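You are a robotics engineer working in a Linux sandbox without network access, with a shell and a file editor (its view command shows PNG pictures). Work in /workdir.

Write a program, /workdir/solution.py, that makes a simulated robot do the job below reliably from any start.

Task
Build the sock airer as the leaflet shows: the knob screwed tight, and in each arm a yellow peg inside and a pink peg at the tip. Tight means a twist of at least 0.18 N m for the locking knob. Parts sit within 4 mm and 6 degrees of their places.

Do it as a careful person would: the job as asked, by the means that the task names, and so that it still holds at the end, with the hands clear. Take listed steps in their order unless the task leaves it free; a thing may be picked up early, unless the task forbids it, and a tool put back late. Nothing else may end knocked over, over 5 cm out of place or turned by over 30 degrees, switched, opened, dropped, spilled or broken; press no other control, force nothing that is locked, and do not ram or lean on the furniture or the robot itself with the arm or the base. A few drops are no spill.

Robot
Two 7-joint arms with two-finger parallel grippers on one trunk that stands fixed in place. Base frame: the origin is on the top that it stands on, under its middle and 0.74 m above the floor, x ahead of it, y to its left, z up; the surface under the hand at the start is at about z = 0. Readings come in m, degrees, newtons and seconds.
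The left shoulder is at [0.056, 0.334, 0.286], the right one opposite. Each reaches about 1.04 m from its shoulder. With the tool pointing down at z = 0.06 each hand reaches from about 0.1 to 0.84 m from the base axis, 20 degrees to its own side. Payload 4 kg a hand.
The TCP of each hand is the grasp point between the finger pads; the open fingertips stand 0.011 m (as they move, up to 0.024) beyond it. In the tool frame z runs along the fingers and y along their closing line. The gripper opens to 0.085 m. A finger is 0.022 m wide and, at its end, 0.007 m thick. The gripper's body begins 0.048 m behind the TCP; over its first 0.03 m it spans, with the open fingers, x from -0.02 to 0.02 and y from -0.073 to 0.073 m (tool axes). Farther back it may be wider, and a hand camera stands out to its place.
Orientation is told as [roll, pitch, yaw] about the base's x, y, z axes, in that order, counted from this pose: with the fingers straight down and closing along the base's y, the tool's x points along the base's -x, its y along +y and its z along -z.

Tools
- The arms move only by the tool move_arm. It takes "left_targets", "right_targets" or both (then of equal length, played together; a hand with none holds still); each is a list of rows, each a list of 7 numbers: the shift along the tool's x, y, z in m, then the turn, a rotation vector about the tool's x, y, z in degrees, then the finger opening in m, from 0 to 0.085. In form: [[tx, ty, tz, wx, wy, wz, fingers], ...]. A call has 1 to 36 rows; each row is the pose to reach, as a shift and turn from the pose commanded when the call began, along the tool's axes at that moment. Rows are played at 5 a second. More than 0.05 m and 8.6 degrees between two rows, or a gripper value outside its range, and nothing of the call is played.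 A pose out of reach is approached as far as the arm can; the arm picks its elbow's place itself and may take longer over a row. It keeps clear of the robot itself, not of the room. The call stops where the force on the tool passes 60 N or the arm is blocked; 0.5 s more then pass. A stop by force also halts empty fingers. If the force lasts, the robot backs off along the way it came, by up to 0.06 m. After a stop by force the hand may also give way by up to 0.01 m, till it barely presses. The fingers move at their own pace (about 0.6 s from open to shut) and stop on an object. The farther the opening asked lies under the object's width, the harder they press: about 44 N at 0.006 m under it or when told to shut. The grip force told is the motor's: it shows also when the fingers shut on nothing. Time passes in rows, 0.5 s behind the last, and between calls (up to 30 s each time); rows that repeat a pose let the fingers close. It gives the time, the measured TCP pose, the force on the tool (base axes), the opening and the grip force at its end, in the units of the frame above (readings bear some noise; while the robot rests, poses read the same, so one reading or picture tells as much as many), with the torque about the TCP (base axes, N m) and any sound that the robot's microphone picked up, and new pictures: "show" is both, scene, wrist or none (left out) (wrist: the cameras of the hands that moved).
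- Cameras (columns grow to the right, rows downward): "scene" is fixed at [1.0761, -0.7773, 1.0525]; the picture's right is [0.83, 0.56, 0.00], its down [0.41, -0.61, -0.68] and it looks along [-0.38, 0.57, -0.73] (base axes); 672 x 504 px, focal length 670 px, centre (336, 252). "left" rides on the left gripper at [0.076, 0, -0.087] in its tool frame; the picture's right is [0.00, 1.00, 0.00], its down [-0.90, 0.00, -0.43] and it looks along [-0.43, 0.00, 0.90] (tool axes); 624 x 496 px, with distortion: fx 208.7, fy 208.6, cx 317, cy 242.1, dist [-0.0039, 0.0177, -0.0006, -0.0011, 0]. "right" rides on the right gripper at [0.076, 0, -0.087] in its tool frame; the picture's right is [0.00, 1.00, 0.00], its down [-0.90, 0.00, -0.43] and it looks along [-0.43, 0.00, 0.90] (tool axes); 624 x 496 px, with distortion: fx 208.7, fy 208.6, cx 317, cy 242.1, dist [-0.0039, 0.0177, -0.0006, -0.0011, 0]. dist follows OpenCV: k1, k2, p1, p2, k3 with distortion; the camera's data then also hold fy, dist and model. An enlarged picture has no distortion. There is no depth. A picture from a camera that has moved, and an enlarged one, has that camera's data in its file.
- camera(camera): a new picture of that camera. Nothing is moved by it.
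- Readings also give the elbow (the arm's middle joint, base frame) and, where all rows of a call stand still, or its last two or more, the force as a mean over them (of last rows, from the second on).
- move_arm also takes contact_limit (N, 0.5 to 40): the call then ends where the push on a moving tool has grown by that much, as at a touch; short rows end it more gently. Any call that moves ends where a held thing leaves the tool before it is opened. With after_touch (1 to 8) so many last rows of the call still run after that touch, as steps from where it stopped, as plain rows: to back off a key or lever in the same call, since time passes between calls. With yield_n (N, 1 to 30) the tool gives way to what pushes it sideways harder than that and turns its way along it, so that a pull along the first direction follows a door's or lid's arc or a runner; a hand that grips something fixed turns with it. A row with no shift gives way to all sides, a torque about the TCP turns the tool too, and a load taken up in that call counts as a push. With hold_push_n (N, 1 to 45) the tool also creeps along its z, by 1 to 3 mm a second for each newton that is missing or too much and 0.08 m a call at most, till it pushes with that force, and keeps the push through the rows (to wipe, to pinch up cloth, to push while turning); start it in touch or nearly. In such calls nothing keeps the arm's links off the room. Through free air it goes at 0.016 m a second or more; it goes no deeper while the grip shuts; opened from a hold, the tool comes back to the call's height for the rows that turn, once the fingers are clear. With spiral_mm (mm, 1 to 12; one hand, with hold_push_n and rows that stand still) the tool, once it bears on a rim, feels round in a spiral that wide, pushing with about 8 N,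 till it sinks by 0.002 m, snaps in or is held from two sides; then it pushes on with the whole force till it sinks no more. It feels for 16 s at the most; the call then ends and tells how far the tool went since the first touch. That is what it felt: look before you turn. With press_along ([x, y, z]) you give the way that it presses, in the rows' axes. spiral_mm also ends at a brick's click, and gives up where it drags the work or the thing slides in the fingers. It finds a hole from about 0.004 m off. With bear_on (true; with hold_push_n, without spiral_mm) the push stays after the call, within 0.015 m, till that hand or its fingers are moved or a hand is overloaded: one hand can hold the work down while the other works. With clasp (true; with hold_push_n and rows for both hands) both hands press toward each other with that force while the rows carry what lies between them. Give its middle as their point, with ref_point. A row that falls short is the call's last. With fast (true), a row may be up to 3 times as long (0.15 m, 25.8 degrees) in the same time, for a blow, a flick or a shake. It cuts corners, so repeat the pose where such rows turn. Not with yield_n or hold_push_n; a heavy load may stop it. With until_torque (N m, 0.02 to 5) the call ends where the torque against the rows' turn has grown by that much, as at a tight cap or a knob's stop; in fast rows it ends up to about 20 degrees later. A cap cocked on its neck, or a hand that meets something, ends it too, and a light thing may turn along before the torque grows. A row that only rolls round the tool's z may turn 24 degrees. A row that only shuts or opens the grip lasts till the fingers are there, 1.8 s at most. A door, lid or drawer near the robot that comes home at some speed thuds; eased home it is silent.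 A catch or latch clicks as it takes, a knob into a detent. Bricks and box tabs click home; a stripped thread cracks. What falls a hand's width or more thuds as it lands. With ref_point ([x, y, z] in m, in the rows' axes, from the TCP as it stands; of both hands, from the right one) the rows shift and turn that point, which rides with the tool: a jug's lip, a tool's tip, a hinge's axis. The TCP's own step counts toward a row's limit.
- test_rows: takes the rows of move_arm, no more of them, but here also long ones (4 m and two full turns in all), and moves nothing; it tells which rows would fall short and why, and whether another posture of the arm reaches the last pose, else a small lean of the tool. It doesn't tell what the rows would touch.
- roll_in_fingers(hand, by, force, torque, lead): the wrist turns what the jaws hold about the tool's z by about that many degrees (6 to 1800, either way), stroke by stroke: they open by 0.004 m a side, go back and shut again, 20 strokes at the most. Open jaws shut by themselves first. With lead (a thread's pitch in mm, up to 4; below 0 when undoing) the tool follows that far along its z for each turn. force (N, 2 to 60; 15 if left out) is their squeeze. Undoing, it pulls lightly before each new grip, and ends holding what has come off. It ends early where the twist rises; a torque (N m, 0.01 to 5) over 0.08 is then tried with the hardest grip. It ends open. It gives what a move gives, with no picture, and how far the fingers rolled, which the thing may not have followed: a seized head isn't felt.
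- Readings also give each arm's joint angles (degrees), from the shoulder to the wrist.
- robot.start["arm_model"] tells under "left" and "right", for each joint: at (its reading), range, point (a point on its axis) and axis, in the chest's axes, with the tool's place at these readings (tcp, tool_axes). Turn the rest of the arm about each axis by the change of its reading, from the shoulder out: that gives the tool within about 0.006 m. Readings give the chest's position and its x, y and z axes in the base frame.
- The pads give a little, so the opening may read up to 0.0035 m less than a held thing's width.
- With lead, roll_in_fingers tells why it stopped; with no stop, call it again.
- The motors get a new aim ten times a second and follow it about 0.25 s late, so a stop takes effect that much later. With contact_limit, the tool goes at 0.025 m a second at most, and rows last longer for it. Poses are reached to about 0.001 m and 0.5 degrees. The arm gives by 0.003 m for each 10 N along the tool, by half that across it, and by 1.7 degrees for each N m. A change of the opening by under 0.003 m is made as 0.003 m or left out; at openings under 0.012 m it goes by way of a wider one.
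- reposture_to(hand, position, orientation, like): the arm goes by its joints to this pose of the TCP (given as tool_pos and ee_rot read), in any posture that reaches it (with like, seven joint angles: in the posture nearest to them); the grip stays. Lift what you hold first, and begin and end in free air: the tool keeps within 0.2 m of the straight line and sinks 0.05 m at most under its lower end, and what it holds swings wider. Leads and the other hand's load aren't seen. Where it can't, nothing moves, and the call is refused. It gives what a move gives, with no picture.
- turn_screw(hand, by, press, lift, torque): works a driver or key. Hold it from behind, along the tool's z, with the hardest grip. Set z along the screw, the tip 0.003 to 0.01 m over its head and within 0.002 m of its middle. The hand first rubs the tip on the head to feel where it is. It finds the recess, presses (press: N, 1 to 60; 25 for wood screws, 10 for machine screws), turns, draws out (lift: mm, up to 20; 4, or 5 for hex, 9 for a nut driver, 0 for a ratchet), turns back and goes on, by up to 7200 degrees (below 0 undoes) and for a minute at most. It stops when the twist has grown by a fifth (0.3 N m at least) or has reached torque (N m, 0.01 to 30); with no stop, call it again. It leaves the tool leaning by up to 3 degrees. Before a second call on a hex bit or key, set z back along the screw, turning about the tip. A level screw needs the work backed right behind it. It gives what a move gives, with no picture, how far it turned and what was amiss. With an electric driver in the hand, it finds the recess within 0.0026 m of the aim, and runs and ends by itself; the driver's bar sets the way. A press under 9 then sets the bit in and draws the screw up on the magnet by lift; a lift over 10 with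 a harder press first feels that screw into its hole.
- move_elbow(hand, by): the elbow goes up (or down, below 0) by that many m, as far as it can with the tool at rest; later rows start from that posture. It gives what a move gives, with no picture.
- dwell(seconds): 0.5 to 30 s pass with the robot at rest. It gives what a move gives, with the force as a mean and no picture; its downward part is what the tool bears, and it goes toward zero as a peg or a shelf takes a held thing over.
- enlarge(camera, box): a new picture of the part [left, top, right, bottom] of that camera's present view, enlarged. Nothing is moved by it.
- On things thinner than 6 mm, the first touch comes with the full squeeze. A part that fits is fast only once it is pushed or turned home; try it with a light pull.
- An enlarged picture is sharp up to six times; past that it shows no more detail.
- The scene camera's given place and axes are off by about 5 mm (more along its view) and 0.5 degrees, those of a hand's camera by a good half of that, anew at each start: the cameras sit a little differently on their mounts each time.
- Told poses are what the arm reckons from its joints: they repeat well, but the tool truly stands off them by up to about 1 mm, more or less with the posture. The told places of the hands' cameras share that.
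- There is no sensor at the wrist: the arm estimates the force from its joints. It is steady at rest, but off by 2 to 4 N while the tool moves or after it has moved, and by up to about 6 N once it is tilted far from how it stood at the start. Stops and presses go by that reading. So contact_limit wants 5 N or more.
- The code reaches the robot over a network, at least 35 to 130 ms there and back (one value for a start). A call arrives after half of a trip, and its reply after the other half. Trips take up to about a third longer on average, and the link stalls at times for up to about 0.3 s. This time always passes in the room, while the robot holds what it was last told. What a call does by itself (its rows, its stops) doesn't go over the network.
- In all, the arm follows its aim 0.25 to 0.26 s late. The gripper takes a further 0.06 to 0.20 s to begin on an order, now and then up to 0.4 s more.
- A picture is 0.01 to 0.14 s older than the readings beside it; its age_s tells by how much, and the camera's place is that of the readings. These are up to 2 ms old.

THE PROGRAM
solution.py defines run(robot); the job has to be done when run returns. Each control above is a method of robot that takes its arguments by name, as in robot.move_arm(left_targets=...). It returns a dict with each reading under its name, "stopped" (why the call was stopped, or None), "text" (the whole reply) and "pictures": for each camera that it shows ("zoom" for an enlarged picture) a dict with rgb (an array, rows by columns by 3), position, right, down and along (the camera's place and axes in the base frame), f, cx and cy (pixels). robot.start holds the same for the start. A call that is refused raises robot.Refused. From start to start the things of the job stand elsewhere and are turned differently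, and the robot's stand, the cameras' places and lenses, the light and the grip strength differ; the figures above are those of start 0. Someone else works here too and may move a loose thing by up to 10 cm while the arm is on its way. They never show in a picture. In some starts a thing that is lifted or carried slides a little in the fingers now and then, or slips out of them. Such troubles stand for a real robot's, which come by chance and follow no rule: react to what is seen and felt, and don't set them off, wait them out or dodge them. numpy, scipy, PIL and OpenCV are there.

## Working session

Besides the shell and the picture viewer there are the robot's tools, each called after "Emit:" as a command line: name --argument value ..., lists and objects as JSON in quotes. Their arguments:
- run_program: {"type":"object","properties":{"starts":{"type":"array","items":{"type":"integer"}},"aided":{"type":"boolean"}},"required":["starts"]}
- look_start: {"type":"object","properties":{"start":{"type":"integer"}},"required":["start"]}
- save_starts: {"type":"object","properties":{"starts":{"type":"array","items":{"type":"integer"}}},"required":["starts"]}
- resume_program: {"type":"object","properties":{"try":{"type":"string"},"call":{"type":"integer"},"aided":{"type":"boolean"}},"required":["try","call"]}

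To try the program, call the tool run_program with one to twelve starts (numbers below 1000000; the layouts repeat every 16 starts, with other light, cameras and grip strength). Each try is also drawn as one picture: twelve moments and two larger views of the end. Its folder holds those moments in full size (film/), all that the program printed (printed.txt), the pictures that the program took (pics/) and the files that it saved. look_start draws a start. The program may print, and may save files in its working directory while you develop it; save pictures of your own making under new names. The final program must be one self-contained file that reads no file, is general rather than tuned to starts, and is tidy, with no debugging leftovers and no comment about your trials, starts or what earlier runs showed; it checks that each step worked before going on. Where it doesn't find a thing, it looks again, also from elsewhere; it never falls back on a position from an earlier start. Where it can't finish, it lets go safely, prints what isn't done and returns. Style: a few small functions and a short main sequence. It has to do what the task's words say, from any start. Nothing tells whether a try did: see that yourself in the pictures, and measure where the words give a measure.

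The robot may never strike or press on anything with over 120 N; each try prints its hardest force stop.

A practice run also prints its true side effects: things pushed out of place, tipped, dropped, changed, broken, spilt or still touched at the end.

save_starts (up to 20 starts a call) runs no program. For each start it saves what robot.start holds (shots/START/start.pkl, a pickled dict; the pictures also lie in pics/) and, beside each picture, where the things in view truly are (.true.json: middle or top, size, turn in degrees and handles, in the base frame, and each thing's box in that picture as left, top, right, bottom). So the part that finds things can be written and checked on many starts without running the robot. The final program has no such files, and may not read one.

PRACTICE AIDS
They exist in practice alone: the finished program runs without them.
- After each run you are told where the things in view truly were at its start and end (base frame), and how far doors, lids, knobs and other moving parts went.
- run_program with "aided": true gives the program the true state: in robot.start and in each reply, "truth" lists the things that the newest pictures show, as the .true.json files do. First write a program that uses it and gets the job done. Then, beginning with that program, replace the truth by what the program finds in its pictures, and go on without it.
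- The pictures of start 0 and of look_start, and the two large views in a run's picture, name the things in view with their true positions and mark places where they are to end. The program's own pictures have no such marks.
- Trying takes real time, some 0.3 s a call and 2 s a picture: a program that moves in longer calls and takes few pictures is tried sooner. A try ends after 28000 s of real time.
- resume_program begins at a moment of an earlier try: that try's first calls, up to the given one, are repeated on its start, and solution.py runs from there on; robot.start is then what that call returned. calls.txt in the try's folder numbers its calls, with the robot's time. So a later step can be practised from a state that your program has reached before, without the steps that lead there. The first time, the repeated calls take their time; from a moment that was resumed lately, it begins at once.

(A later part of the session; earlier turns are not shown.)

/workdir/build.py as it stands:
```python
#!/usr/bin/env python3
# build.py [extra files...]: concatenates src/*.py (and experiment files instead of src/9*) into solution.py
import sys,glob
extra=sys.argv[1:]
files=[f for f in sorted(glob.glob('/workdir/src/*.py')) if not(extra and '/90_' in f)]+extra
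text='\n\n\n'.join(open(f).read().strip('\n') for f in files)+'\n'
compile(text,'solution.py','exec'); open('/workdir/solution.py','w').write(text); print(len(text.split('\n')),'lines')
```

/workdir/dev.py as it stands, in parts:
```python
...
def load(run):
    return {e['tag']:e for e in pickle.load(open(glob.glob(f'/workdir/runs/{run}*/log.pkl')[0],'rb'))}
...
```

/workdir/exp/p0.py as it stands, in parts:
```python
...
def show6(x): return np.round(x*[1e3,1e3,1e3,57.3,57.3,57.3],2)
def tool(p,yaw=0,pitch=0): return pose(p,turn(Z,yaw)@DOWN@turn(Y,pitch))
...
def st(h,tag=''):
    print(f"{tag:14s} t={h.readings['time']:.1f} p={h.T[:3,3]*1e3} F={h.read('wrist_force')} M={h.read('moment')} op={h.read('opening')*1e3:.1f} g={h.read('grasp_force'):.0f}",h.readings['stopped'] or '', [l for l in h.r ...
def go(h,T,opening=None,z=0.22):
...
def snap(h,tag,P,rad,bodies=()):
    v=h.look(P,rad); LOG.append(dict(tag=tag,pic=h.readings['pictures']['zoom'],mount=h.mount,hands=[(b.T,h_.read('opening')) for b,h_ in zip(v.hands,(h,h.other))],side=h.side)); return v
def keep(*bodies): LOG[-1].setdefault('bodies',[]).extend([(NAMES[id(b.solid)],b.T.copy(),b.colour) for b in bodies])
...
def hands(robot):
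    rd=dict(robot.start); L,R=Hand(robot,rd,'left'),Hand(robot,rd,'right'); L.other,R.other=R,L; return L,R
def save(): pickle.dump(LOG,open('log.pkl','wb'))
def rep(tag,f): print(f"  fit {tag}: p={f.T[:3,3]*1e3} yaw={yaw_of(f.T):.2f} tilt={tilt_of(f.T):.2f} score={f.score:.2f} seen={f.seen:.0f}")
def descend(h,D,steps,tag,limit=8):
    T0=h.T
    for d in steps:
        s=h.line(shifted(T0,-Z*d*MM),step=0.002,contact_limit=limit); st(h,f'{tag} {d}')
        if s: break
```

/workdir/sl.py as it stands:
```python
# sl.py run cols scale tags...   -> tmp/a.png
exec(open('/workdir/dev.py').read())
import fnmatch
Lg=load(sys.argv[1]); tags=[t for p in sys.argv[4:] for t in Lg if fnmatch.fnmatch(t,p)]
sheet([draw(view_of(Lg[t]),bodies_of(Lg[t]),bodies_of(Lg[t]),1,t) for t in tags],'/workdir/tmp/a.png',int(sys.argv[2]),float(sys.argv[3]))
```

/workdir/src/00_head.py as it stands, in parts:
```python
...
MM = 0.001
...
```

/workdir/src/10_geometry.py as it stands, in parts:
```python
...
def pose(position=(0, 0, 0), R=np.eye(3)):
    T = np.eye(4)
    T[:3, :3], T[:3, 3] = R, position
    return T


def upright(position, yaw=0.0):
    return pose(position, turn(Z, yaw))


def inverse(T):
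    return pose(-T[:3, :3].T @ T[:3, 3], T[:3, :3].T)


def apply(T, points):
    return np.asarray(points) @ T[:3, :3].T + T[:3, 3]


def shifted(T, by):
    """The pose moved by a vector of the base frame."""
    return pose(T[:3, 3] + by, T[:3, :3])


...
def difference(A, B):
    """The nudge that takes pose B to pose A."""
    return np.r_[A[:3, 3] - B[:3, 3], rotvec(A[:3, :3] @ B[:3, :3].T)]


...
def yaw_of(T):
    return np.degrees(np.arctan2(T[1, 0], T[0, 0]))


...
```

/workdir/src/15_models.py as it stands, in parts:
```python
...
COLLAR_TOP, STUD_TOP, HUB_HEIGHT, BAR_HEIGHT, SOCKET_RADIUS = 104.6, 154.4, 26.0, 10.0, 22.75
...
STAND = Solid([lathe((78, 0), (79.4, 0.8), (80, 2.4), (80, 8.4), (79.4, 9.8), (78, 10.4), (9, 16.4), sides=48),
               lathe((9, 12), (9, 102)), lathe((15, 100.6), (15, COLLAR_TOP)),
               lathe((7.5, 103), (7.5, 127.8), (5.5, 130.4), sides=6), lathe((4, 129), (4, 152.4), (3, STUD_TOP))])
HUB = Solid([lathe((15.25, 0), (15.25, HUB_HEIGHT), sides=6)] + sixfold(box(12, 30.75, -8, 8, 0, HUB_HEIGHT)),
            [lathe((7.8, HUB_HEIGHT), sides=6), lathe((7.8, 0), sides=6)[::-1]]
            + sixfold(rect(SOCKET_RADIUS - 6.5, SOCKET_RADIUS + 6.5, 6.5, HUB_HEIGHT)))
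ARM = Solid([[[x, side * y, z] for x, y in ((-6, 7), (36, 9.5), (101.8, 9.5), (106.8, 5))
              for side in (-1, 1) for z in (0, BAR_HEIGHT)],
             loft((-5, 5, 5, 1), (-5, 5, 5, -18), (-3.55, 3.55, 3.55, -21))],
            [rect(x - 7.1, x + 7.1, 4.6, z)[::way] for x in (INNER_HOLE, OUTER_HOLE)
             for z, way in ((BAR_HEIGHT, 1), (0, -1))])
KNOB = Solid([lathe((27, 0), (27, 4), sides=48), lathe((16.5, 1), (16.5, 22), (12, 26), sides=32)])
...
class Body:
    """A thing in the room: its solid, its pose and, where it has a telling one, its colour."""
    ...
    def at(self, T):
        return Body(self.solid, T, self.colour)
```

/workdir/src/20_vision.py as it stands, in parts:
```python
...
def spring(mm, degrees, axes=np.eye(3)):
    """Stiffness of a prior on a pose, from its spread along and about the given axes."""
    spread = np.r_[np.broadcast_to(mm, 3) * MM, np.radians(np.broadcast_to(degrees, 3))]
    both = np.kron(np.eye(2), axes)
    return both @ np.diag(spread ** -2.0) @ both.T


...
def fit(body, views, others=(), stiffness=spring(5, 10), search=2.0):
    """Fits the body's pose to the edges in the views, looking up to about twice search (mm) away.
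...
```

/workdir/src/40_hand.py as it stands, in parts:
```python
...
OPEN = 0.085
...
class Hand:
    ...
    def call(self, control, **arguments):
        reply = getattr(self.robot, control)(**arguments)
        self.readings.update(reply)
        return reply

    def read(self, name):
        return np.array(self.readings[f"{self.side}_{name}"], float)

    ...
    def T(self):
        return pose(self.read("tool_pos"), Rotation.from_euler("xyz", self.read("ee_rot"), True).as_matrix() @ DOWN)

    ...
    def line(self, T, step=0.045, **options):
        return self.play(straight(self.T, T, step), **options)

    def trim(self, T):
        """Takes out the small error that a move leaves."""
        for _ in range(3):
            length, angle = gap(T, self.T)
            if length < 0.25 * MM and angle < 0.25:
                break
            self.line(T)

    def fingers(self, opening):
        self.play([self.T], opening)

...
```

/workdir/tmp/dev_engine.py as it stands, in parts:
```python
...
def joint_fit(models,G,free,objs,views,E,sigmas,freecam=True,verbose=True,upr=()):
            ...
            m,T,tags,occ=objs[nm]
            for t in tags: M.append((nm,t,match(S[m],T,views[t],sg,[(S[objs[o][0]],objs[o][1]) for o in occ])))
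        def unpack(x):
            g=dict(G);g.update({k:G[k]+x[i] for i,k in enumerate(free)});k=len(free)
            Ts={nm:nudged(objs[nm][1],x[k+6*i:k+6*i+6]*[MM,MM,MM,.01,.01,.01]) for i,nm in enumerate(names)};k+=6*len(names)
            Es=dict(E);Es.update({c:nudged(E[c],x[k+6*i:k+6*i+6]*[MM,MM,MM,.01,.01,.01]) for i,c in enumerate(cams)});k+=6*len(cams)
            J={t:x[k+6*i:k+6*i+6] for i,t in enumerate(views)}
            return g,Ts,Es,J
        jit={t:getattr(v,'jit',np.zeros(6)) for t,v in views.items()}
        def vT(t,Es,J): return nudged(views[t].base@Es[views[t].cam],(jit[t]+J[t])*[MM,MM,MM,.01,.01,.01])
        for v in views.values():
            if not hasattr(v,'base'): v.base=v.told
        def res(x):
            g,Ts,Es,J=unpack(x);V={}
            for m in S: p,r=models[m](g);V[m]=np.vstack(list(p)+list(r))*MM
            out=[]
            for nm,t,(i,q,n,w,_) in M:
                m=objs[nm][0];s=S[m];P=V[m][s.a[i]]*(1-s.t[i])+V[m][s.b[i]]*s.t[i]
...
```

```bash
cd /workdir && head -75 runs/005_start12/printed.txt; python3 sl.py 005 3 0.8 hub hubheld hubover hubover2 hubin hubdone arm0 armover0 armdone3
```

```text
mount [-1.76  0.64  2.09 -0.17 -0.38  0.  ] [ 506.39 -126.15    0.07] 136.7116226364595 11.3
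mount [ 0.41 -0.6  -4.35  0.1   0.16  0.08] [ 505.22 -127.08   -0.  ] 136.73097900476762 29.8
  fit hub: p=[452.97 118.42   4.17] yaw=-126.44 tilt=0.17 score=0.72 seen=610
at hub         t=39.8 p=[453.4 118.6  29.9] F=[-0.3 -0.4  0.9] M=[-0.13 -0.06 -0.08] op=85.1 g=0  []
shut           t=41.5 p=[454.1 116.6  32.2] F=[ 0.  -1.1  5.6] M=[-0.17 -0.09 -0.18] op=61.6 g=37  []
lifted         t=42.4 p=[453.2 117.9 109.8] F=[ 0.5 -0.2  0.7] M=[-0.06  0.09 -0.13] op=61.6 g=37  []
  fit held: p=[452.61 116.79  81.6 ] yaw=-125.44 tilt=0.53 score=0.47 seen=597
[-0.62  3.15  0.21 -0.88 -0.2  -0.9 ]
  fit held: p=[ 472.3  -160.38  161.21] yaw=-104.52 tilt=1.06 score=0.79 seen=343
[-0.22 -0.35  0.38  1.04  0.06  0.88]
  fit stand: p=[ 505.39 -126.91   -0.07] yaw=136.89 tilt=0.03 score=0.90 seen=700
over           t=48.9 p=[ 504.8 -126.   190.9] F=[ 0.4 -0.6  0.2] M=[ 0.05 -0.14 -0.07] op=61.6 g=37  []
hub 10         t=50.7 p=[ 505.4 -124.9  180.8] F=[-0.5  0.3 -0.1] M=[-0.12 -0.23 -0.07] op=61.6 g=36  []
hub 25         t=52.9 p=[ 504.3 -126.1  166.2] F=[-0.6  0.6 -0.7] M=[-0.08 -0.3   0.09] op=61.6 g=36  []
hub 31         t=54.2 p=[ 504.4 -126.4  160. ] F=[ 0.3 -0.5  1.2] M=[ 0.1  -0.1  -0.09] op=61.6 g=37  []
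hub 33         t=55.2 p=[ 505.5 -126.   157.5] F=[0.4 0.5 0.3] M=[-0.11 -0.02 -0.01] op=61.6 g=37  []
hub 35         t=56.1 p=[ 505.1 -126.1  156.5] F=[-0.7  1.7  2.8] M=[-0.1  -0.26 -0.12] op=61.6 g=37  []
hub 38         t=57.1 p=[ 505.3 -125.9  151.6] F=[1.3 2.9 0.2] M=[-0.11 -0.24 -0.21] op=61.6 g=36  []
hub 45         t=58.2 p=[ 505.2 -125.7  146.9] F=[1.8 1.6 0.7] M=[-0.01 -0.04 -0.24] op=61.6 g=37  []
hub 54         t=60.0 p=[ 505.3 -125.8  137.2] F=[2.4 2.3 0.9] M=[-0.05 -0.05 -0.11] op=61.6 g=36  []
hub 57         t=61.1 p=[ 505.5 -125.7  133.8] F=[4.6 0.5 1.3] M=[ 0.11 -0.12 -0.14] op=61.6 g=36  []
hub 58         t=61.8 p=[ 505.4 -125.6  133.3] F=[4.4 0.7 1.5] M=[ 0.11 -0.13 -0.12] op=61.6 g=37  []
hub 59         t=62.6 p=[ 505.4 -125.7  133.3] F=[4.8 1.9 3.5] M=[ 0.12 -0.09 -0.13] op=61.6 g=36  []
hub 60         t=63.5 p=[ 505.4 -125.7  133.3] F=[4.6 3.6 7.5] M=[ 0.16 -0.02 -0.15] op=61.6 g=37  []
hub 61         t=64.5 p=[ 505.4 -125.7  133.3] F=[ 3.5  5.  11.8] M=[ 0.19  0.04 -0.15] op=61.6 g=36  []
open           t=66.6 p=[ 505.4 -125.7  133.2] F=[ 0.  -0.4  1. ] M=[-0.03 -0.05 -0.09] op=85.1 g=0  []
  fit hub: p=[ 505.03 -127.15  104.85] yaw=-103.41 tilt=0.04 score=0.82 seen=605
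[-0.34 -0.2   0.32 -0.07 -0.01 -0.3 ]
  fit arm: p=[ 645.25 -413.14   28.45] yaw=99.26 tilt=0.18 score=0.98 seen=322
at arm         t=82.7 p=[ 638.3 -367.5   44.4] F=[ 0.3 -2.1  2.6] M=[0.15 0.   0.14] op=39.5 g=0  []
shut           t=83.8 p=[ 637.8 -367.8   44.1] F=[-1.  -2.1  1.7] M=[ 0.19 -0.14  0.01] op=18.6 g=37  []
lifted         t=84.8 p=[ 636.9 -368.1  124.1] F=[ 0.3 -1.3 -0.2] M=[0.23 0.05 0.11] op=18.6 g=37  []
  fit held: p=[ 482.22 -134.08  163.87] yaw=-163.23 tilt=0.47 score=0.89 seen=163
[-0.21  0.06  0.58 -0.17  0.03 -0.01]
  fit hub: p=[ 505.43 -126.6   104.88] yaw=-104.28 tilt=0.08 score=0.47 seen=518
over           t=92.1 p=[ 439.5 -145.2  173.2] F=[ 0.1 -0.8  0.7] M=[-0.03 -0.21  0.  ] op=18.6 g=37  []
arm 4          t=93.3 p=[ 439.7 -144.9  168.8] F=[-0.2 -1.1  1.1] M=[0.15 0.03 0.13] op=18.6 g=37  []
arm 6          t=94.1 p=[ 439.5 -145.1  167.7] F=[-0.1 -1.3  1.4] M=[ 0.14 -0.05  0.1 ] op=18.6 g=37  []
arm 8          t=95.0 p=[ 440.3 -146.   165.1] F=[-0.5 -0.4  1.1] M=[-0.03 -0.15  0.17] op=18.6 g=37  []
arm 11         t=96.0 p=[ 439.6 -145.   163.2] F=[1.1 1.2 2.5] M=[ 0.03 -0.32  0.19] op=18.6 g=37  []
arm 16         t=97.4 p=[ 439.5 -145.1  157. ] F=[3.7 0.3 2.3] M=[ 0.12 -0.19  0.25] op=18.6 g=36  []
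arm 22         t=98.5 p=[ 439.5 -144.6  150.9] F=[ 3.9 -0.2  2.8] M=[0.15 0.09 0.23] op=18.6 g=36  []
arm 25         t=99.5 p=[ 439.6 -145.   148.6] F=[5.1 1.2 1.6] M=[-0.03 -0.02  0.34] op=18.6 g=37  []
arm 26         t=100.3 p=[ 439.8 -145.2  147.5] F=[5.  1.3 2.4] M=[ 0.04 -0.11  0.29] op=18.6 g=37  []
arm 27         t=101.0 p=[ 439.8 -145.2  147. ] F=[4.2 1.6 3.6] M=[ 0.05 -0.18  0.37] op=18.6 g=37  []
arm 28         t=101.8 p=[ 439.7 -144.8  146.7] F=[3.2 0.4 7.7] M=[ 0.12 -0.27  0.28] op=18.6 g=37  []
arm 29         t=102.8 p=[ 439.5 -145.1  146. ] F=[ 4.1  0.7 10.7] M=[ 0.12 -0.19  0.2 ] op=18.6 g=37  []
open           t=104.3 p=[ 439.4 -145.1  145.9] F=[ 1.2 -1.1  1.9] M=[0.01 0.13 0.27] op=35.0 g=0  []
  fit arm: p=[ 483.59 -132.77  130.77] yaw=-163.02 tilt=4.83 score=0.95 seen=274
[ 0.07 -0.04 -0.1   1.22 -4.65  1.25]
  fit arm: p=[ 599.93 -420.51   28.13] yaw=99.25 tilt=0.17 score=0.97 seen=323
at arm         t=115.9 p=[ 592.9 -376.1   43.2] F=[ 1.6 -1.9  2.2] M=[0.13 0.16 0.23] op=39.5 g=0  []
shut           t=117.0 p=[ 592.9 -376.1   43.2] F=[ 1.7 -1.9  2.3] M=[0.13 0.18 0.24] op=18.6 g=37  []
lifted         t=118.0 p=[ 592.4 -375.8  123.5] F=[ 0.3 -1.   0.6] M=[ 0.07 -0.01  0.1 ] op=18.6 g=37  []
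  fit held: p=[ 499.63 -148.89  165.  ] yaw=-104.18 tilt=0.23 score=0.82 seen=164
[ 0.17  0.05 -0.21 -0.19  0.11 -0.07]
  fit hub: p=[ 505.76 -126.12  105.56] yaw=-103.04 tilt=0.31 score=0.95 seen=452
over           t=126.9 p=[ 489.3 -192.4  172. ] F=[ 0.7 -1.3  1.2] M=[0.12 0.08 0.34] op=18.6 g=36  []
arm 4          t=128.1 p=[ 489.1 -192.5  168.5] F=[ 0.5 -2.1  1.9] M=[ 0.21 -0.09  0.21] op=18.6 g=37  []
arm 6          t=129.1 p=[ 489.7 -192.4  165.9] F=[ 0.3 -1.4  2.2] M=[0.13 0.03 0.25] op=18.6 g=37  []
arm 8          t=129.8 p=[ 489.8 -192.2  163.7] F=[ 0.1 -1.3  2.4] M=[ 0.14 -0.07  0.18] op=18.6 g=37  []
arm 11         t=130.8 p=[ 489.1 -192.5  161.6] F=[ 0.3 -2.2  1.3] M=[ 0.29 -0.01 -0.08] op=18.6 g=37  []
arm 16         t=131.9 p=[ 489.4 -192.3  155.6] F=[ 0.8 -1.3  1.6] M=[0.3  0.11 0.14] op=18.6 g=37  []
arm 22         t=133.1 p=[ 489.4 -192.2  150.2] F=[2.5 0.7 2.9] M=[ 0.26 -0.1   0.19] op=18.6 g=37  []
arm 25         t=134.1 p=[ 489.1 -192.1  146.9] F=[1.9 0.3 2. ] M=[0.29 0.   0.2 ] op=18.6 g=37  []
arm 26         t=134.8 p=[ 488.9 -192.1  145.8] F=[2.5 1.2 1.7] M=[0.2  0.04 0.11] op=18.6 g=37  []
arm 27         t=135.6 p=[ 489.2 -192.3  145.6] F=[1.7 1.8 3.8] M=[0.27 0.08 0.11] op=18.6 g=37  []
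arm 28         t=136.4 p=[ 489.  -192.2  145.6] F=[-0.2  1.2  6.3] M=[0.35 0.06 0.26] op=18.6 g=37  []
arm 29         t=137.3 p=[ 489.5 -192.7  145.1] F=[-0.5  0.   8.9] M=[0.47 0.07 0.26] op=18.6 g=37  []
open           t=138.7 p=[ 489.4 -192.7  144.9] F=[-0.2 -0.9  0.7] M=[-0.01  0.06  0.17] op=35.0 g=0  []
  fit arm: p=[ 500.15 -148.87  130.88] yaw=-103.05 tilt=4.91 score=0.87 seen=271
[-0.35 -0.63 -0.69  4.49 -1.9  -0.04]
  fit arm: p=[ 554.43 -427.46   28.13] yaw=99.26 tilt=0.12 score=0.98 seen=321
at arm         t=151.6 p=[ 546.3 -382.7   44.3] F=[-1.1 -1.  -0.2] M=[ 0.03 -0.1   0.03] op=39.5 g=0  []
shut           t=152.8 p=[ 546.2 -382.6   44.2] F=[-0.9 -1.2  0. ] M=[ 0.06 -0.09  0.03] op=18.6 g=37  []
```

View /workdir/tmp/a.png

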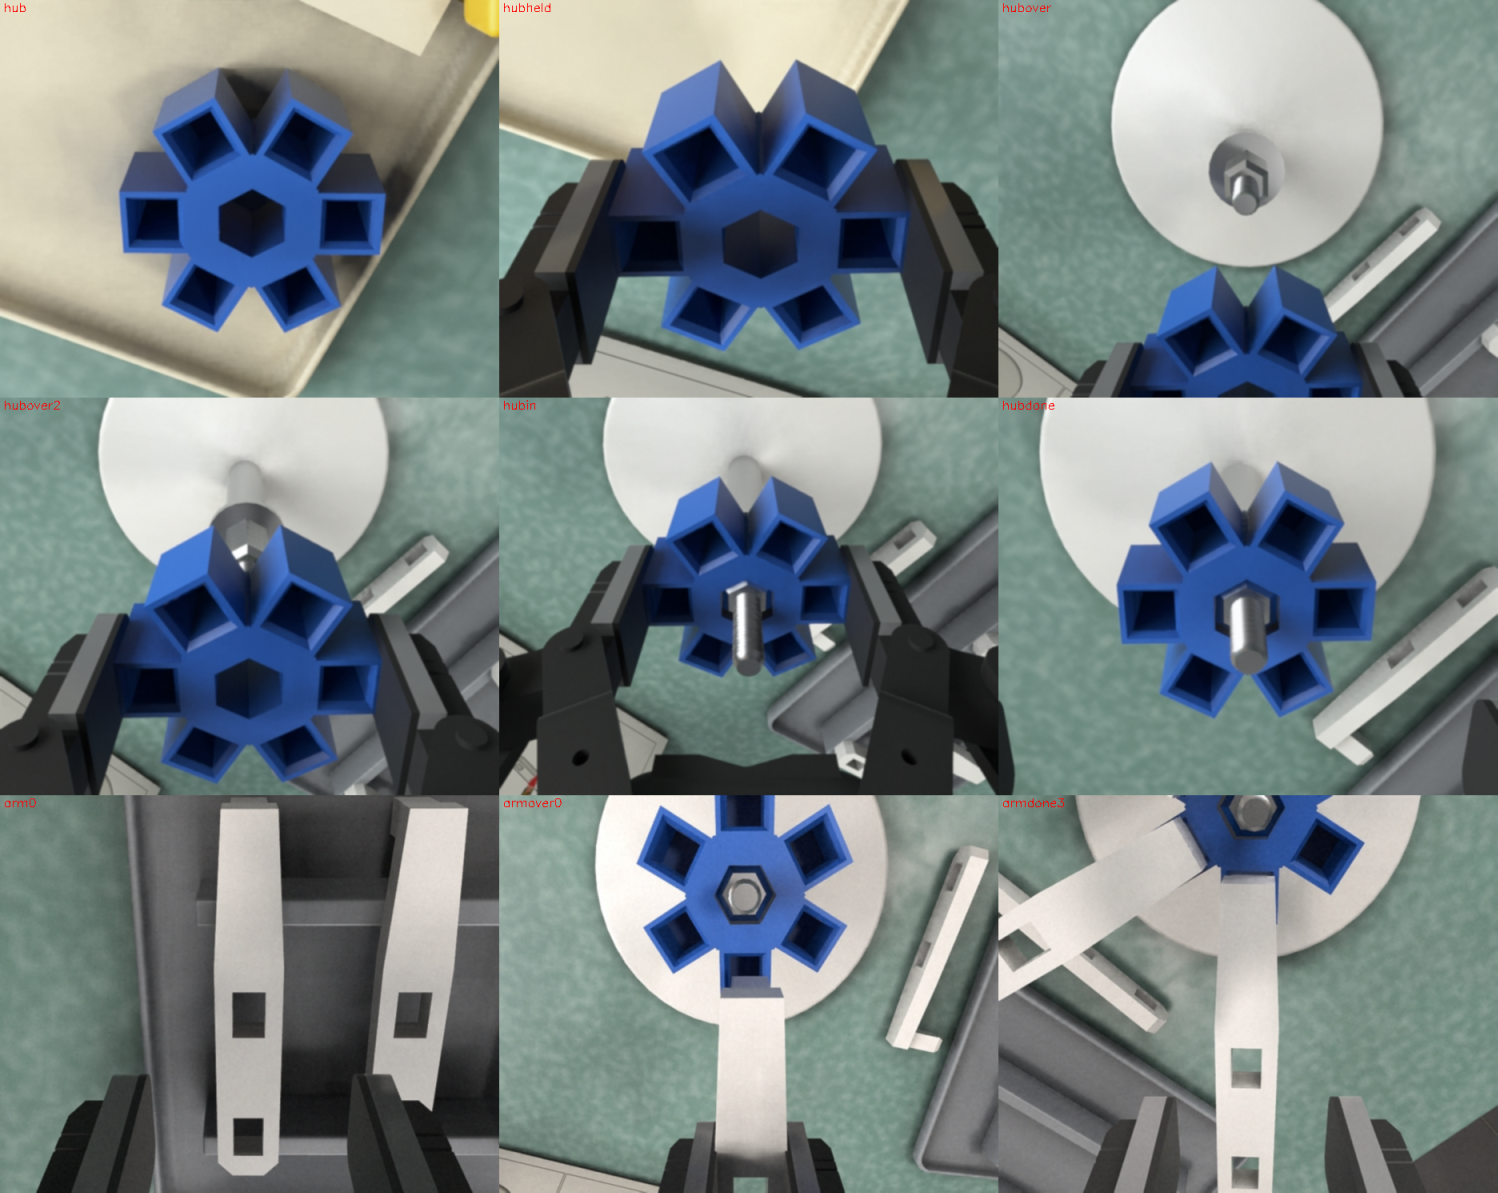

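```bash
cd /workdir && sed -i 's/sheet(\[draw(view_of(Lg\[t\]),bodies_of(Lg\[t\]),bodies_of(Lg\[t\]),1,t)/sheet([draw(view_of(Lg[t]),b:=bodies_of(Lg[t]),b,1,t)/' sl.py && cat > mkstate.py <<'E'
import pickle,sys,glob,numpy as np
s=pickle.load(open(glob.glob(f'/workdir/runs/{sys.argv[1]}*/state.pkl')[0],'rb'))
open('/workdir/exp/state.py','w').write('S={k:np.array(v) for k,v in '+repr({k:np.array(v).tolist() for k,v in s.items()})+'.items()}\n')
E
python3 mkstate.py 005 && cat > exp/p2.py <<'E'
def run(robot):
    try: main(robot)
    finally: save()
def main(robot):
    L,R=hands(robot); L.mount,R.mount=S['L'],S['R']
    stand=Body(STAND,S['stand']); hub=Body(HUB,S['hub'],'blue'); placed=[Body(ARM,T) for T in S['arms']]
    for n,arm in enumerate([Body(ARM,upright([.410,-.399,0],99)@pose([-.0504,0,.028]))],4):
        G=tool([.045,0,.016],0)
        go(R,shifted(arm.T@G,Z*.07),.04)
        v=snap(R,f'arm{n}',arm.middle,.06); f=fit(arm,[v],(),spring((5,5,1),(1,1,5)),4); rep('arm',f); arm.T=f.T; keep(arm)
        if f.score<.8: break
        R.line(arm.T@G); R.trim(arm.T@G); st(R,'at arm')
        R.fingers(0); st(R,'shut'); H=inverse(R.T)@arm.T
        R.line(shifted(R.T,Z*.08)); st(R,'lifted')
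        seats=sorted(range(6),key=lambda k:-abs((yaw_of(hub.T)+60*k-25+180)%360-180))
        def seat_of(k): return hub.T@upright([0,0,0],60*k)@pose([SOCKET_RADIUS*MM,0,HUB_HEIGHT*MM])
        k=seats[n]; over=shifted(seat_of(k)@inverse(H),Z*.04)
        go(R,over,z=.23); print(R.read('joint angles'))
        v=snap(R,f'armover{n}',(R.T@H)[:3,3]+[0,0,-.015],.055)
        f=fit(arm.at(R.T@H),[v],[stand,hub],spring(2,3)); rep('held',f); keep(arm.at(f.T)); print(show6(difference(inverse(R.T)@f.T,H))); H=inverse(R.T)@f.T
        f=fit(hub,[v],[arm.at(f.T),stand,*placed],spring((2,2,1),(.3,.3,2)),2.); rep('hub',f); hub.T=f.T; keep(hub)
        over=shifted(seat_of(k)@inverse(H),Z*.026)
        R.line(over); R.trim(over); st(R,'over')
        descend(R,-Z,(29,),'arm')
        R.fingers(.035); st(R,'open'); R.line(shifted(R.T,Z*.06))
        v=snap(R,f'armdone{n}',apply(seat_of(k),[.03,0,0]),.06); f=fit(arm.at(seat_of(k)),[v],[stand,hub,*placed],spring(2,3),2.); rep('arm',f); arm.T=f.T; keep(arm); print(show6(difference(f.T,seat_of(k)))); placed.append(arm)
    go(R,tool([.4,-.45,.3],-150))
    knob=Body(KNOB,upright([.478,.362,0]),'blue')
    G=tool([0,0,.034],90)
    go(L,shifted(knob.T@G,Z*.07),.06)
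    v=snap(L,'knob',knob.middle,.05); f=fit(knob,[v],(),spring((5,5,1),(.5,.5,.1)),3); rep('knob',f); knob.T=f.T; keep(knob)
    L.line(knob.T@G); L.trim(knob.T@G); st(L,'at knob')
    L.fingers(0); st(L,'shut'); H=inverse(L.T)@knob.T
    L.line(shifted(L.T,Z*.08)); st(L,'lifted')
    seat=upright([*stand.T[:2,3],STUD_TOP*MM+.008],0)
    over=seat@inverse(H)
    go(L,shifted(over,-.045*over[:3,0]+Z*.005),z=.24)
    v=snap(L,'knobover',[*stand.T[:2,3],.16],.06)
    f=fit(knob.at(L.T@H),[v],[stand],spring(2,(3,3,.1))); rep('held',f); keep(knob.at(f.T)); print(show6(difference(inverse(L.T)@f.T,H))); H=inverse(L.T)@f.T
    f=fit(stand,[v],[knob.at(f.T),hub,*placed],spring((2,2,.5),(.1,.1,2)),2.); rep('stand',f); stand.T=f.T; keep(stand)
    seat=upright([*stand.T[:2,3],STUD_TOP*MM+.003],0); over=seat@inverse(H)
    L.line(over); L.trim(over); st(L,'over')
    descend(L,-Z,(2,3,4,5,6,7,8,9,10,11,12,14,16),'knob',5)
    snap(L,'knobon',[*stand.T[:2,3],.16],.06)
    pickle.dump(dict(L=L.mount,R=R.mount,stand=stand.T,hub=hub.T,arms=[a.T for a in placed],H=H),open('state.pkl','wb'))
E
python3 build.py exp/p0.py exp/state.py exp/p2.py; tail -2 runs/005_start12/calls.txt
```

```text
702 lines
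155 193.8 s enlarge
156 197.6 s move_arm
```

Emit:
resume_program --try "005_start12" --call 156 --aided true

```text
start 12: the program crashed; ended at 198 s after 0 calls; force stops 0; side effects: none; picture: runs/006_start12/film.png
truly, at the start (base frame, m): airer stand middle [0.505, -0.126, 0.077], turned 137.0 degrees; airer hub middle [0.452, 0.119, 0.017], turned -126.0 degrees; airer arm middle [0.636, -0.363, 0.023], turned 99.0 degrees; yellow sock peg middle [0.615, 0.129, 0.029], turned 90.0 degrees; pink sock peg middle [0.615, 0.173, 0.029], turned 90.0 degrees; airer arm middle [0.591, -0.37, 0.023], turned 99.0 degrees; yellow sock peg middle [0.615, 0.217, 0.029], turned 90.0 degrees; pink sock peg middle [0.607, 0.372, 0.024], turned -70.0 degrees; airer arm middle [0.546, -0.377, 0.023], turned 99.0 degrees; yellow sock peg middle [0.57, 0.173, 0.029], turned 90.0 degrees; pink sock peg middle [0.57, 0.129, 0.029], turned 90.0 degrees; airer arm middle [0.502, -0.254, 0.01], turned 4.0 degrees; yellow sock peg middle [0.556, 0.369, 0.024], turned -77.0 degrees; pink sock peg middle [0.57, 0.217, 0.029], turned 90.0 degrees; airer arm middle [0.455, -0.392, 0.023], turned 99.0 degrees; yellow sock peg middle [0.523, 0.096, 0.028], turned 121.0 degrees
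truly, at the end (base frame, m): airer stand middle [0.505, -0.126, 0.077], turned 137.0 degrees; airer hub middle [0.505, -0.126, 0.119], turned -103.0 degrees; airer arm middle [0.435, -0.148, 0.121], turned -163.0 degrees; yellow sock peg middle [0.615, 0.129, 0.029], turned 90.0 degrees; pink sock peg middle [0.615, 0.173, 0.029], turned 90.0 degrees; airer arm middle [0.488, -0.198, 0.121], turned -103.0 degrees; yellow sock peg middle [0.615, 0.217, 0.029], turned 90.0 degrees; pink sock peg middle [0.607, 0.372, 0.024], turned -70.0 degrees; airer arm middle [0.452, -0.076, 0.124], turned 136.0 degrees; yellow sock peg middle [0.57, 0.173, 0.029], turned 90.0 degrees; pink sock peg middle [0.57, 0.129, 0.029], turned 90.0 degrees; airer arm middle [0.502, -0.254, 0.01], turned 4.0 degrees; yellow sock peg middle [0.556, 0.369, 0.024], turned -77.0 degrees; pink sock peg middle [0.57, 0.217, 0.029], turned 90.0 degrees; airer arm middle [0.558, -0.177, 0.124], turned -43.0 degrees; yellow sock peg middle [0.523, 0.096, 0.028], turned 121.0 degrees
Traceback (most recent call last):
  File "solution.py", line 658, in run
    try: main(robot)
         ~~~~^^^^^^^
  File "solution.py", line 661, in main
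    L,R=hands(robot); L.mount,R.mount=S['L'],S['R']
        ~~~~~^^^^^^^
  File "solution.py", line 644, in hands
    rd=dict(robot.start); L,R=Hand(robot,rd,'left'),Hand(robot,rd,'right'); L.other,R.other=R,L; return L,R
                              ~~~~^^^^^^^^^^^^^^^^^
  File "solution.py", line 556, in __init__
    self.kinematics, self.lens = Kinematics(robot.start, side), robot.start["pictures"][side]
                                                                ~~~~~~~~~~~~~~~~~~~~~~~^^^^^^
KeyError: 'left'
```

```bash
cd /workdir && python3 - <<'E'
s=open('exp/p0.py').read()
s=s.replace("    rd=dict(robot.start); L,R","    if 'left' not in robot.start['pictures'] or 'right' not in robot.start['pictures']: robot.start['pictures']={h:robot.camera(camera=h)['pictures'][h] for h in('left','right','scene')}\n    rd=dict(robot.start); L,R")
s=s.replace("L.other,R.other=R,L; return L,R","L.other,R.other=R,L\n    for h in(L,R): h.asked=0 if h.read('grasp_force')>10 else min(OPEN,float(h.read('opening')))\n    return L,R")
open('exp/p0.py','w').write(s)
E
python3 build.py exp/p0.py exp/state.py exp/p2.py
```

```text
705 lines
```

Emit:
resume_program --try "005_start12" --call 156 --aided true

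```text
start 12: the program ran to its end; ended at 245 s after 42 calls; force stops 0; side effects: airer knob is still touched; picture: runs/007_start12/film.png
truly, at the start (base frame, m): airer stand middle [0.505, -0.126, 0.077], turned 137.0 degrees; airer hub middle [0.452, 0.119, 0.017], turned -126.0 degrees; airer arm middle [0.636, -0.363, 0.023], turned 99.0 degrees; yellow sock peg middle [0.615, 0.129, 0.029], turned 90.0 degrees; pink sock peg middle [0.615, 0.173, 0.029], turned 90.0 degrees; airer arm middle [0.591, -0.37, 0.023], turned 99.0 degrees; yellow sock peg middle [0.615, 0.217, 0.029], turned 90.0 degrees; pink sock peg middle [0.607, 0.372, 0.024], turned -70.0 degrees; airer arm middle [0.546, -0.377, 0.023], turned 99.0 degrees; yellow sock peg middle [0.57, 0.173, 0.029], turned 90.0 degrees; pink sock peg middle [0.57, 0.129, 0.029], turned 90.0 degrees; airer arm middle [0.502, -0.254, 0.01], turned 4.0 degrees; yellow sock peg middle [0.556, 0.369, 0.024], turned -77.0 degrees; pink sock peg middle [0.57, 0.217, 0.029], turned 90.0 degrees; airer arm middle [0.455, -0.392, 0.023], turned 99.0 degrees; yellow sock peg middle [0.523, 0.096, 0.028], turned 121.0 degrees
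truly, at the end (base frame, m): airer stand middle [0.505, -0.126, 0.077], turned 137.0 degrees; airer hub middle [0.506, -0.126, 0.118], turned -102.0 degrees; airer arm middle [0.436, -0.148, 0.123], turned -162.0 degrees; yellow sock peg middle [0.615, 0.129, 0.029], turned 90.0 degrees; pink sock peg middle [0.615, 0.173, 0.029], turned 90.0 degrees; airer arm middle [0.49, -0.198, 0.123], turned -102.0 degrees; yellow sock peg middle [0.615, 0.217, 0.029], turned 90.0 degrees; pink sock peg middle [0.607, 0.372, 0.024], turned -70.0 degrees; airer arm middle [0.451, -0.077, 0.123], turned 138.0 degrees; yellow sock peg middle [0.57, 0.173, 0.029], turned 90.0 degrees; pink sock peg middle [0.57, 0.129, 0.029], turned 90.0 degrees; airer arm middle [0.502, -0.254, 0.01], turned 4.0 degrees; yellow sock peg middle [0.556, 0.369, 0.024], turned -77.0 degrees; pink sock peg middle [0.57, 0.217, 0.029], turned 90.0 degrees; airer arm middle [0.56, -0.176, 0.123], turned -42.0 degrees; yellow sock peg middle [0.523, 0.096, 0.028], turned 121.0 degrees
[0.13 0.09 0.12] op=18.6 g=37  []
lifted         t=207.4 p=[ 410.8 -403.9  125.2] F=[-0.7 -1.6  1.3] M=[ 0.13 -0.08  0.05] op=18.6 g=37  []
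[  26.6   35.7   -6.    79.     3.7   64.8 -135.8]
  fit held: p=[ 510.4  -104.43  170.46] yaw=77.22 tilt=0.34 score=0.93 seen=163
[-0.03 -0.22  0.79 -0.01 -0.02 -0.02]
  fit hub: p=[ 505.98 -126.41  105.74] yaw=-103.08 tilt=0.56 score=0.85 seen=284
over           t=213.9 p=[520.1 -60.4 174.7] F=[ 0.6 -2.7  2.9] M=[0.29 0.17 0.07] op=18.6 g=37  []
arm 29         t=217.4 p=[520.5 -60.2 148.6] F=[ 0.6 -1.9  4.3] M=[ 0.2  -0.04  0.25] op=18.6 g=36  []
open           t=218.6 p=[519.7 -61.  146.5] F=[ 0.2 -0.7  1.8] M=[ 0.12 -0.1   0.12] op=35.0 g=0  []
  fit arm: p=[ 510.93 -104.21  129.01] yaw=77.91 tilt=0.25 score=0.81 seen=267
[ 0.06  0.08 -2.81 -0.05  0.31  0.99]
  fit knob: p=[479.5  359.22   0.23] yaw=0.00 tilt=0.15 score=0.72 seen=332
at knob        t=227.8 p=[479.3 359.2  34.1] F=[-0.1  0.3  1.3] M=[-0.15  0.04 -0.01] op=60.4 g=0  []
shut           t=229.7 p=[479.  359.3  34. ] F=[0.1 1.  1.1] M=[-0.21 -0.05 -0.08] op=33.8 g=37  []
lifted         t=231.4 p=[478.8 359.2 113.8] F=[-0.5 -0.6  0.4] M=[ 0.18 -0.25 -0.15] op=33.8 g=37  []
  fit held: p=[505.45 -83.01 165.99] yaw=0.00 tilt=0.60 score=0.77 seen=196
[-0.53  0.36 -0.16 -0.04 -0.57  0.  ]
  fit stand: p=[ 504.91 -126.88    0.07] yaw=137.53 tilt=0.02 score=0.93 seen=348
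over           t=238.3 p=[ 506.  -126.8  191.1] F=[0.1 0.2 0. ] M=[-0.04 -0.05 -0.15] op=33.8 g=36  []
knob 2         t=239.2 p=[ 505.9 -126.8  188.5] F=[ 0.3 -0.2 -0.1] M=[ 0.   -0.05 -0.14] op=33.8 g=36  []
knob 3         t=240.0 p=[ 505.9 -126.8  188.6] F=[ 0.3 -0.3  0. ] M=[ 0.   -0.04 -0.14] op=33.8 g=36  []
knob 4         t=240.8 p=[ 505.5 -127.1  187.6] F=[-1.2  0.3  1.2] M=[-0.06 -0.11 -0.11] op=33.8 g=37  []
knob 5         t=241.5 p=[ 505.5 -127.   184.9] F=[-0.9 -0.6 -1.5] M=[-0.15 -0.01 -0.17] op=33.8 g=36  []
knob 6         t=242.3 p=[ 505.5 -127.   185. ] F=[-1.5 -0.7 -1.9] M=[-0.17  0.03 -0.17] op=33.8 g=37  []
knob 7         t=243.1 p=[ 505.5 -127.1  185.1] F=[-4.1  0.  -0.3] M=[-0.22  0.04 -0.15] op=33.8 g=37  []
knob 8         t=244.0 p=[ 505.2 -127.   183.3] F=[-4.8 -0.4  0.8] M=[-0.11  0.06 -0.16] op=33.8 g=37  []
knob 9         t=245.0 p=[ 505.1 -127.3  182.4] F=[-2.4 -0.3 -1.4] M=[-0.24 -0.27 -0.14] op=33.8 g=36 stopped in row 1 (left hand): the force on the tool changed by as much as was asked; the commanded pose now lies on the row's line, as far along as the tool got []
```

```bash
cd /workdir && python3 mkstate.py 007 && cat > exp/p3.py <<'E'
def run(robot):
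    try: main(robot)
    finally: save()
def main(robot):
    L,R=hands(robot); L.mount,R.mount=S['L'],S['R']
    stand=Body(STAND,S['stand']); hub=Body(HUB,S['hub'],'blue'); placed=[Body(ARM,T) for T in S['arms']]
    H=S['H']; knob=Body(KNOB,L.T@H,'blue')
    T0=L.T
    for d in (1,2,3,4,5):
        L.line(shifted(T0,-Z*d*MM)); st(L,f'push {d}')
        if L.read('wrist_force')[2]>5: break
    print(L.read('joint angles'))
    for k in range(4):
        t=time.time()
        r=L.call('roll_in_fingers',hand='left',by=1800,lead=1.25,torque=0.3,force=15); st(L,'roll'); print(r['text'][:600]); print({k:v for k,v in r.items() if k not in('text','pictures') and not k.startswith(('left','right','chest'))},L.read('joint angles'),time.time()-t)
        v=snap(L,f'knob{k}',[*stand.T[:2,3],.15],.06)
        f=fit(knob.at(upright([*stand.T[:2,3],(L.T@H)[2,3]])),[v],[stand],spring(2,(3,3,.1)),2); rep('knob',f); keep(knob.at(f.T))
        if f.T[2,3]<.142: break
    pickle.dump(dict(L=L.mount,R=R.mount,stand=stand.T,hub=hub.T,arms=[a.T for a in placed],H=H),open('state.pkl','wb'))
E
python3 build.py exp/p0.py exp/state.py exp/p3.py; tail -2 runs/007_start12/calls.txt
```

```text
679 lines
197 245.0 s move_arm
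198 245.1 s enlarge
```

Emit:
resume_program --try "007_start12" --call 198 --aided true

```text
start 12: the program ran to its end; ended at 437 s after 12 calls; force stops 0; side effects: none; picture: runs/008_start12/film.png
truly, at the start (base frame, m): airer stand middle [0.505, -0.126, 0.077], turned 137.0 degrees; airer hub middle [0.452, 0.119, 0.017], turned -126.0 degrees; airer arm middle [0.636, -0.363, 0.023], turned 99.0 degrees; yellow sock peg middle [0.615, 0.129, 0.029], turned 90.0 degrees; pink sock peg middle [0.615, 0.173, 0.029], turned 90.0 degrees; airer arm middle [0.591, -0.37, 0.023], turned 99.0 degrees; yellow sock peg middle [0.615, 0.217, 0.029], turned 90.0 degrees; pink sock peg middle [0.607, 0.372, 0.024], turned -70.0 degrees; airer arm middle [0.546, -0.377, 0.023], turned 99.0 degrees; yellow sock peg middle [0.57, 0.173, 0.029], turned 90.0 degrees; pink sock peg middle [0.57, 0.129, 0.029], turned 90.0 degrees; airer arm middle [0.502, -0.254, 0.01], turned 4.0 degrees; yellow sock peg middle [0.556, 0.369, 0.024], turned -77.0 degrees; pink sock peg middle [0.57, 0.217, 0.029], turned 90.0 degrees; airer arm middle [0.455, -0.392, 0.023], turned 99.0 degrees; yellow sock peg middle [0.523, 0.096, 0.028], turned 121.0 degrees
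truly, at the end (base frame, m): airer stand middle [0.506, -0.126, 0.077], turned 137.0 degrees; airer hub middle [0.506, -0.126, 0.118], turned -103.0 degrees; airer arm middle [0.435, -0.148, 0.126], turned -163.0 degrees; yellow sock peg middle [0.615, 0.129, 0.029], turned 90.0 degrees; pink sock peg middle [0.615, 0.173, 0.029], turned 90.0 degrees; airer arm middle [0.489, -0.198, 0.126], turned -103.0 degrees; yellow sock peg middle [0.615, 0.217, 0.029], turned 90.0 degrees; pink sock peg middle [0.607, 0.372, 0.024], turned -70.0 degrees; airer arm middle [0.452, -0.076, 0.125], turned 137.0 degrees; yellow sock peg middle [0.57, 0.173, 0.029], turned 90.0 degrees; pink sock peg middle [0.57, 0.129, 0.029], turned 90.0 degrees; airer arm middle [0.502, -0.254, 0.01], turned 4.0 degrees; yellow sock peg middle [0.556, 0.369, 0.024], turned -77.0 degrees; pink sock peg middle [0.57, 0.217, 0.029], turned 90.0 degrees; airer arm middle [0.56, -0.176, 0.126], turned -43.0 degrees; yellow sock peg middle [0.523, 0.096, 0.028], turned 121.0 degrees
': 437.3, 'fingers rolled': 604.0, 'strokes': 6, 'truth': [{'name': 'airer stand', 'centre': [0.506, -0.126, 0.077], 'size': [0.16, 0.16, 0.154], 'yaw': 137.0, 'tilt': 0, 'foot_top_z': [0.0, 0.155]}, {'name': 'airer hub', 'centre': [0.506, -0.126, 0.118], 'size': [0.062, 0.061, 0.026], 'yaw': -103.0, 'tilt': 0, 'foot_top_z': [0.105, 0.131]}, {'name': 'airer arm', 'centre': [0.435, -0.148, 0.126], 'size': [0.113, 0.019, 0.031], 'yaw': -163.0, 'tilt': 0, 'foot_top_z': [0.11, 0.141]}, {'name': 'yellow sock peg', 'centre': [0.615, 0.129, 0.029], 'size': [0.021, 0.012, 0.048], 'yaw': 90.0, 'tilt': 0, 'foot_top_z': [0.005, 0.053]}, {'name': 'pink sock peg', 'centre': [0.615, 0.173, 0.029], 'size': [0.021, 0.012, 0.048], 'yaw':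 90.0, 'tilt': 0, 'foot_top_z': [0.005, 0.053]}, {'name': 'airer arm', 'centre': [0.489, -0.198, 0.126], 'size': [0.113, 0.019, 0.031], 'yaw': -103.0, 'tilt': 0, 'foot_top_z': [0.11, 0.141]}, {'name': 'yellow sock peg', 'centre': [0.615, 0.217, 0.029], 'size': [0.021, 0.012, 0.048], 'yaw': 90.0, 'tilt': 0, 'foot_top_z': [0.005, 0.053]}, {'name': 'pink sock peg', 'centre': [0.607, 0.372, 0.024], 'size': [0.021, 0.012, 0.048], 'yaw': -70.0, 'tilt': 0, 'foot_top_z': [0.0, 0.048]}, {'name': 'airer arm', 'centre': [0.452, -0.076, 0.125], 'size': [0.113, 0.019, 0.031], 'yaw': 137.0, 'tilt': 0, 'foot_top_z': [0.11, 0.141]}, {'name': 'yellow sock peg', 'centre': [0.57, 0.173, 0.029], 'size': [0.021, 0.012, 0.048], 'yaw': 90.0, 'tilt': 0, 'foot_top_z': [0.005, 0.053]}, {'name': 'pink sock peg', 'centre': [0.57, 0.129, 0.029], 'size': [0.021, 0.012, 0.048], 'yaw': 90.0, 'tilt': 0, 'foot_top_z': [0.005, 0.053]}, {'name': 'airer arm', 'centre': [0.502, -0.254, 0.01], 'size': [0.113, 0.019, 0.031], 'yaw': 4.0, 'tilt': 90, 'foot_top_z': [0.0, 0.019]}, {'name': 'yellow sock peg', 'centre': [0.556, 0.369, 0.024], 'size': [0.021, 0.012, 0.048], 'yaw': -77.0, 'tilt': 0, 'foot_top_z': [0.0, 0.048]}, {'name': 'pink sock peg', 'centre': [0.57, 0.217, 0.029], 'size': [0.021, 0.012, 0.048], 'yaw': 90.0, 'tilt': 0, 'foot_top_z': [0.005, 0.053]}, {'name': 'airer arm', 'centre': [0.56, -0.176, 0.126], 'size': [0.113, 0.019, 0.031], 'yaw': -43.0, 'tilt': 0, 'foot_top_z': [0.11, 0.141]}, {'name': 'yellow sock peg', 'centre': [0.523, 0.096, 0.028], 'size': [0.021, 0.012, 0.048], 'yaw': 121.0, 'tilt': 6, 'foot_top_z': [0.003, 0.053]}]} [41.7 50.7 -8.8 52.2  6.2 76.1 14.5] 102.64773654937744
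  fit knob: p=[ 505.76 -127.11  140.99] yaw=-0.00 tilt=0.20 score=0.78 seen=299
```

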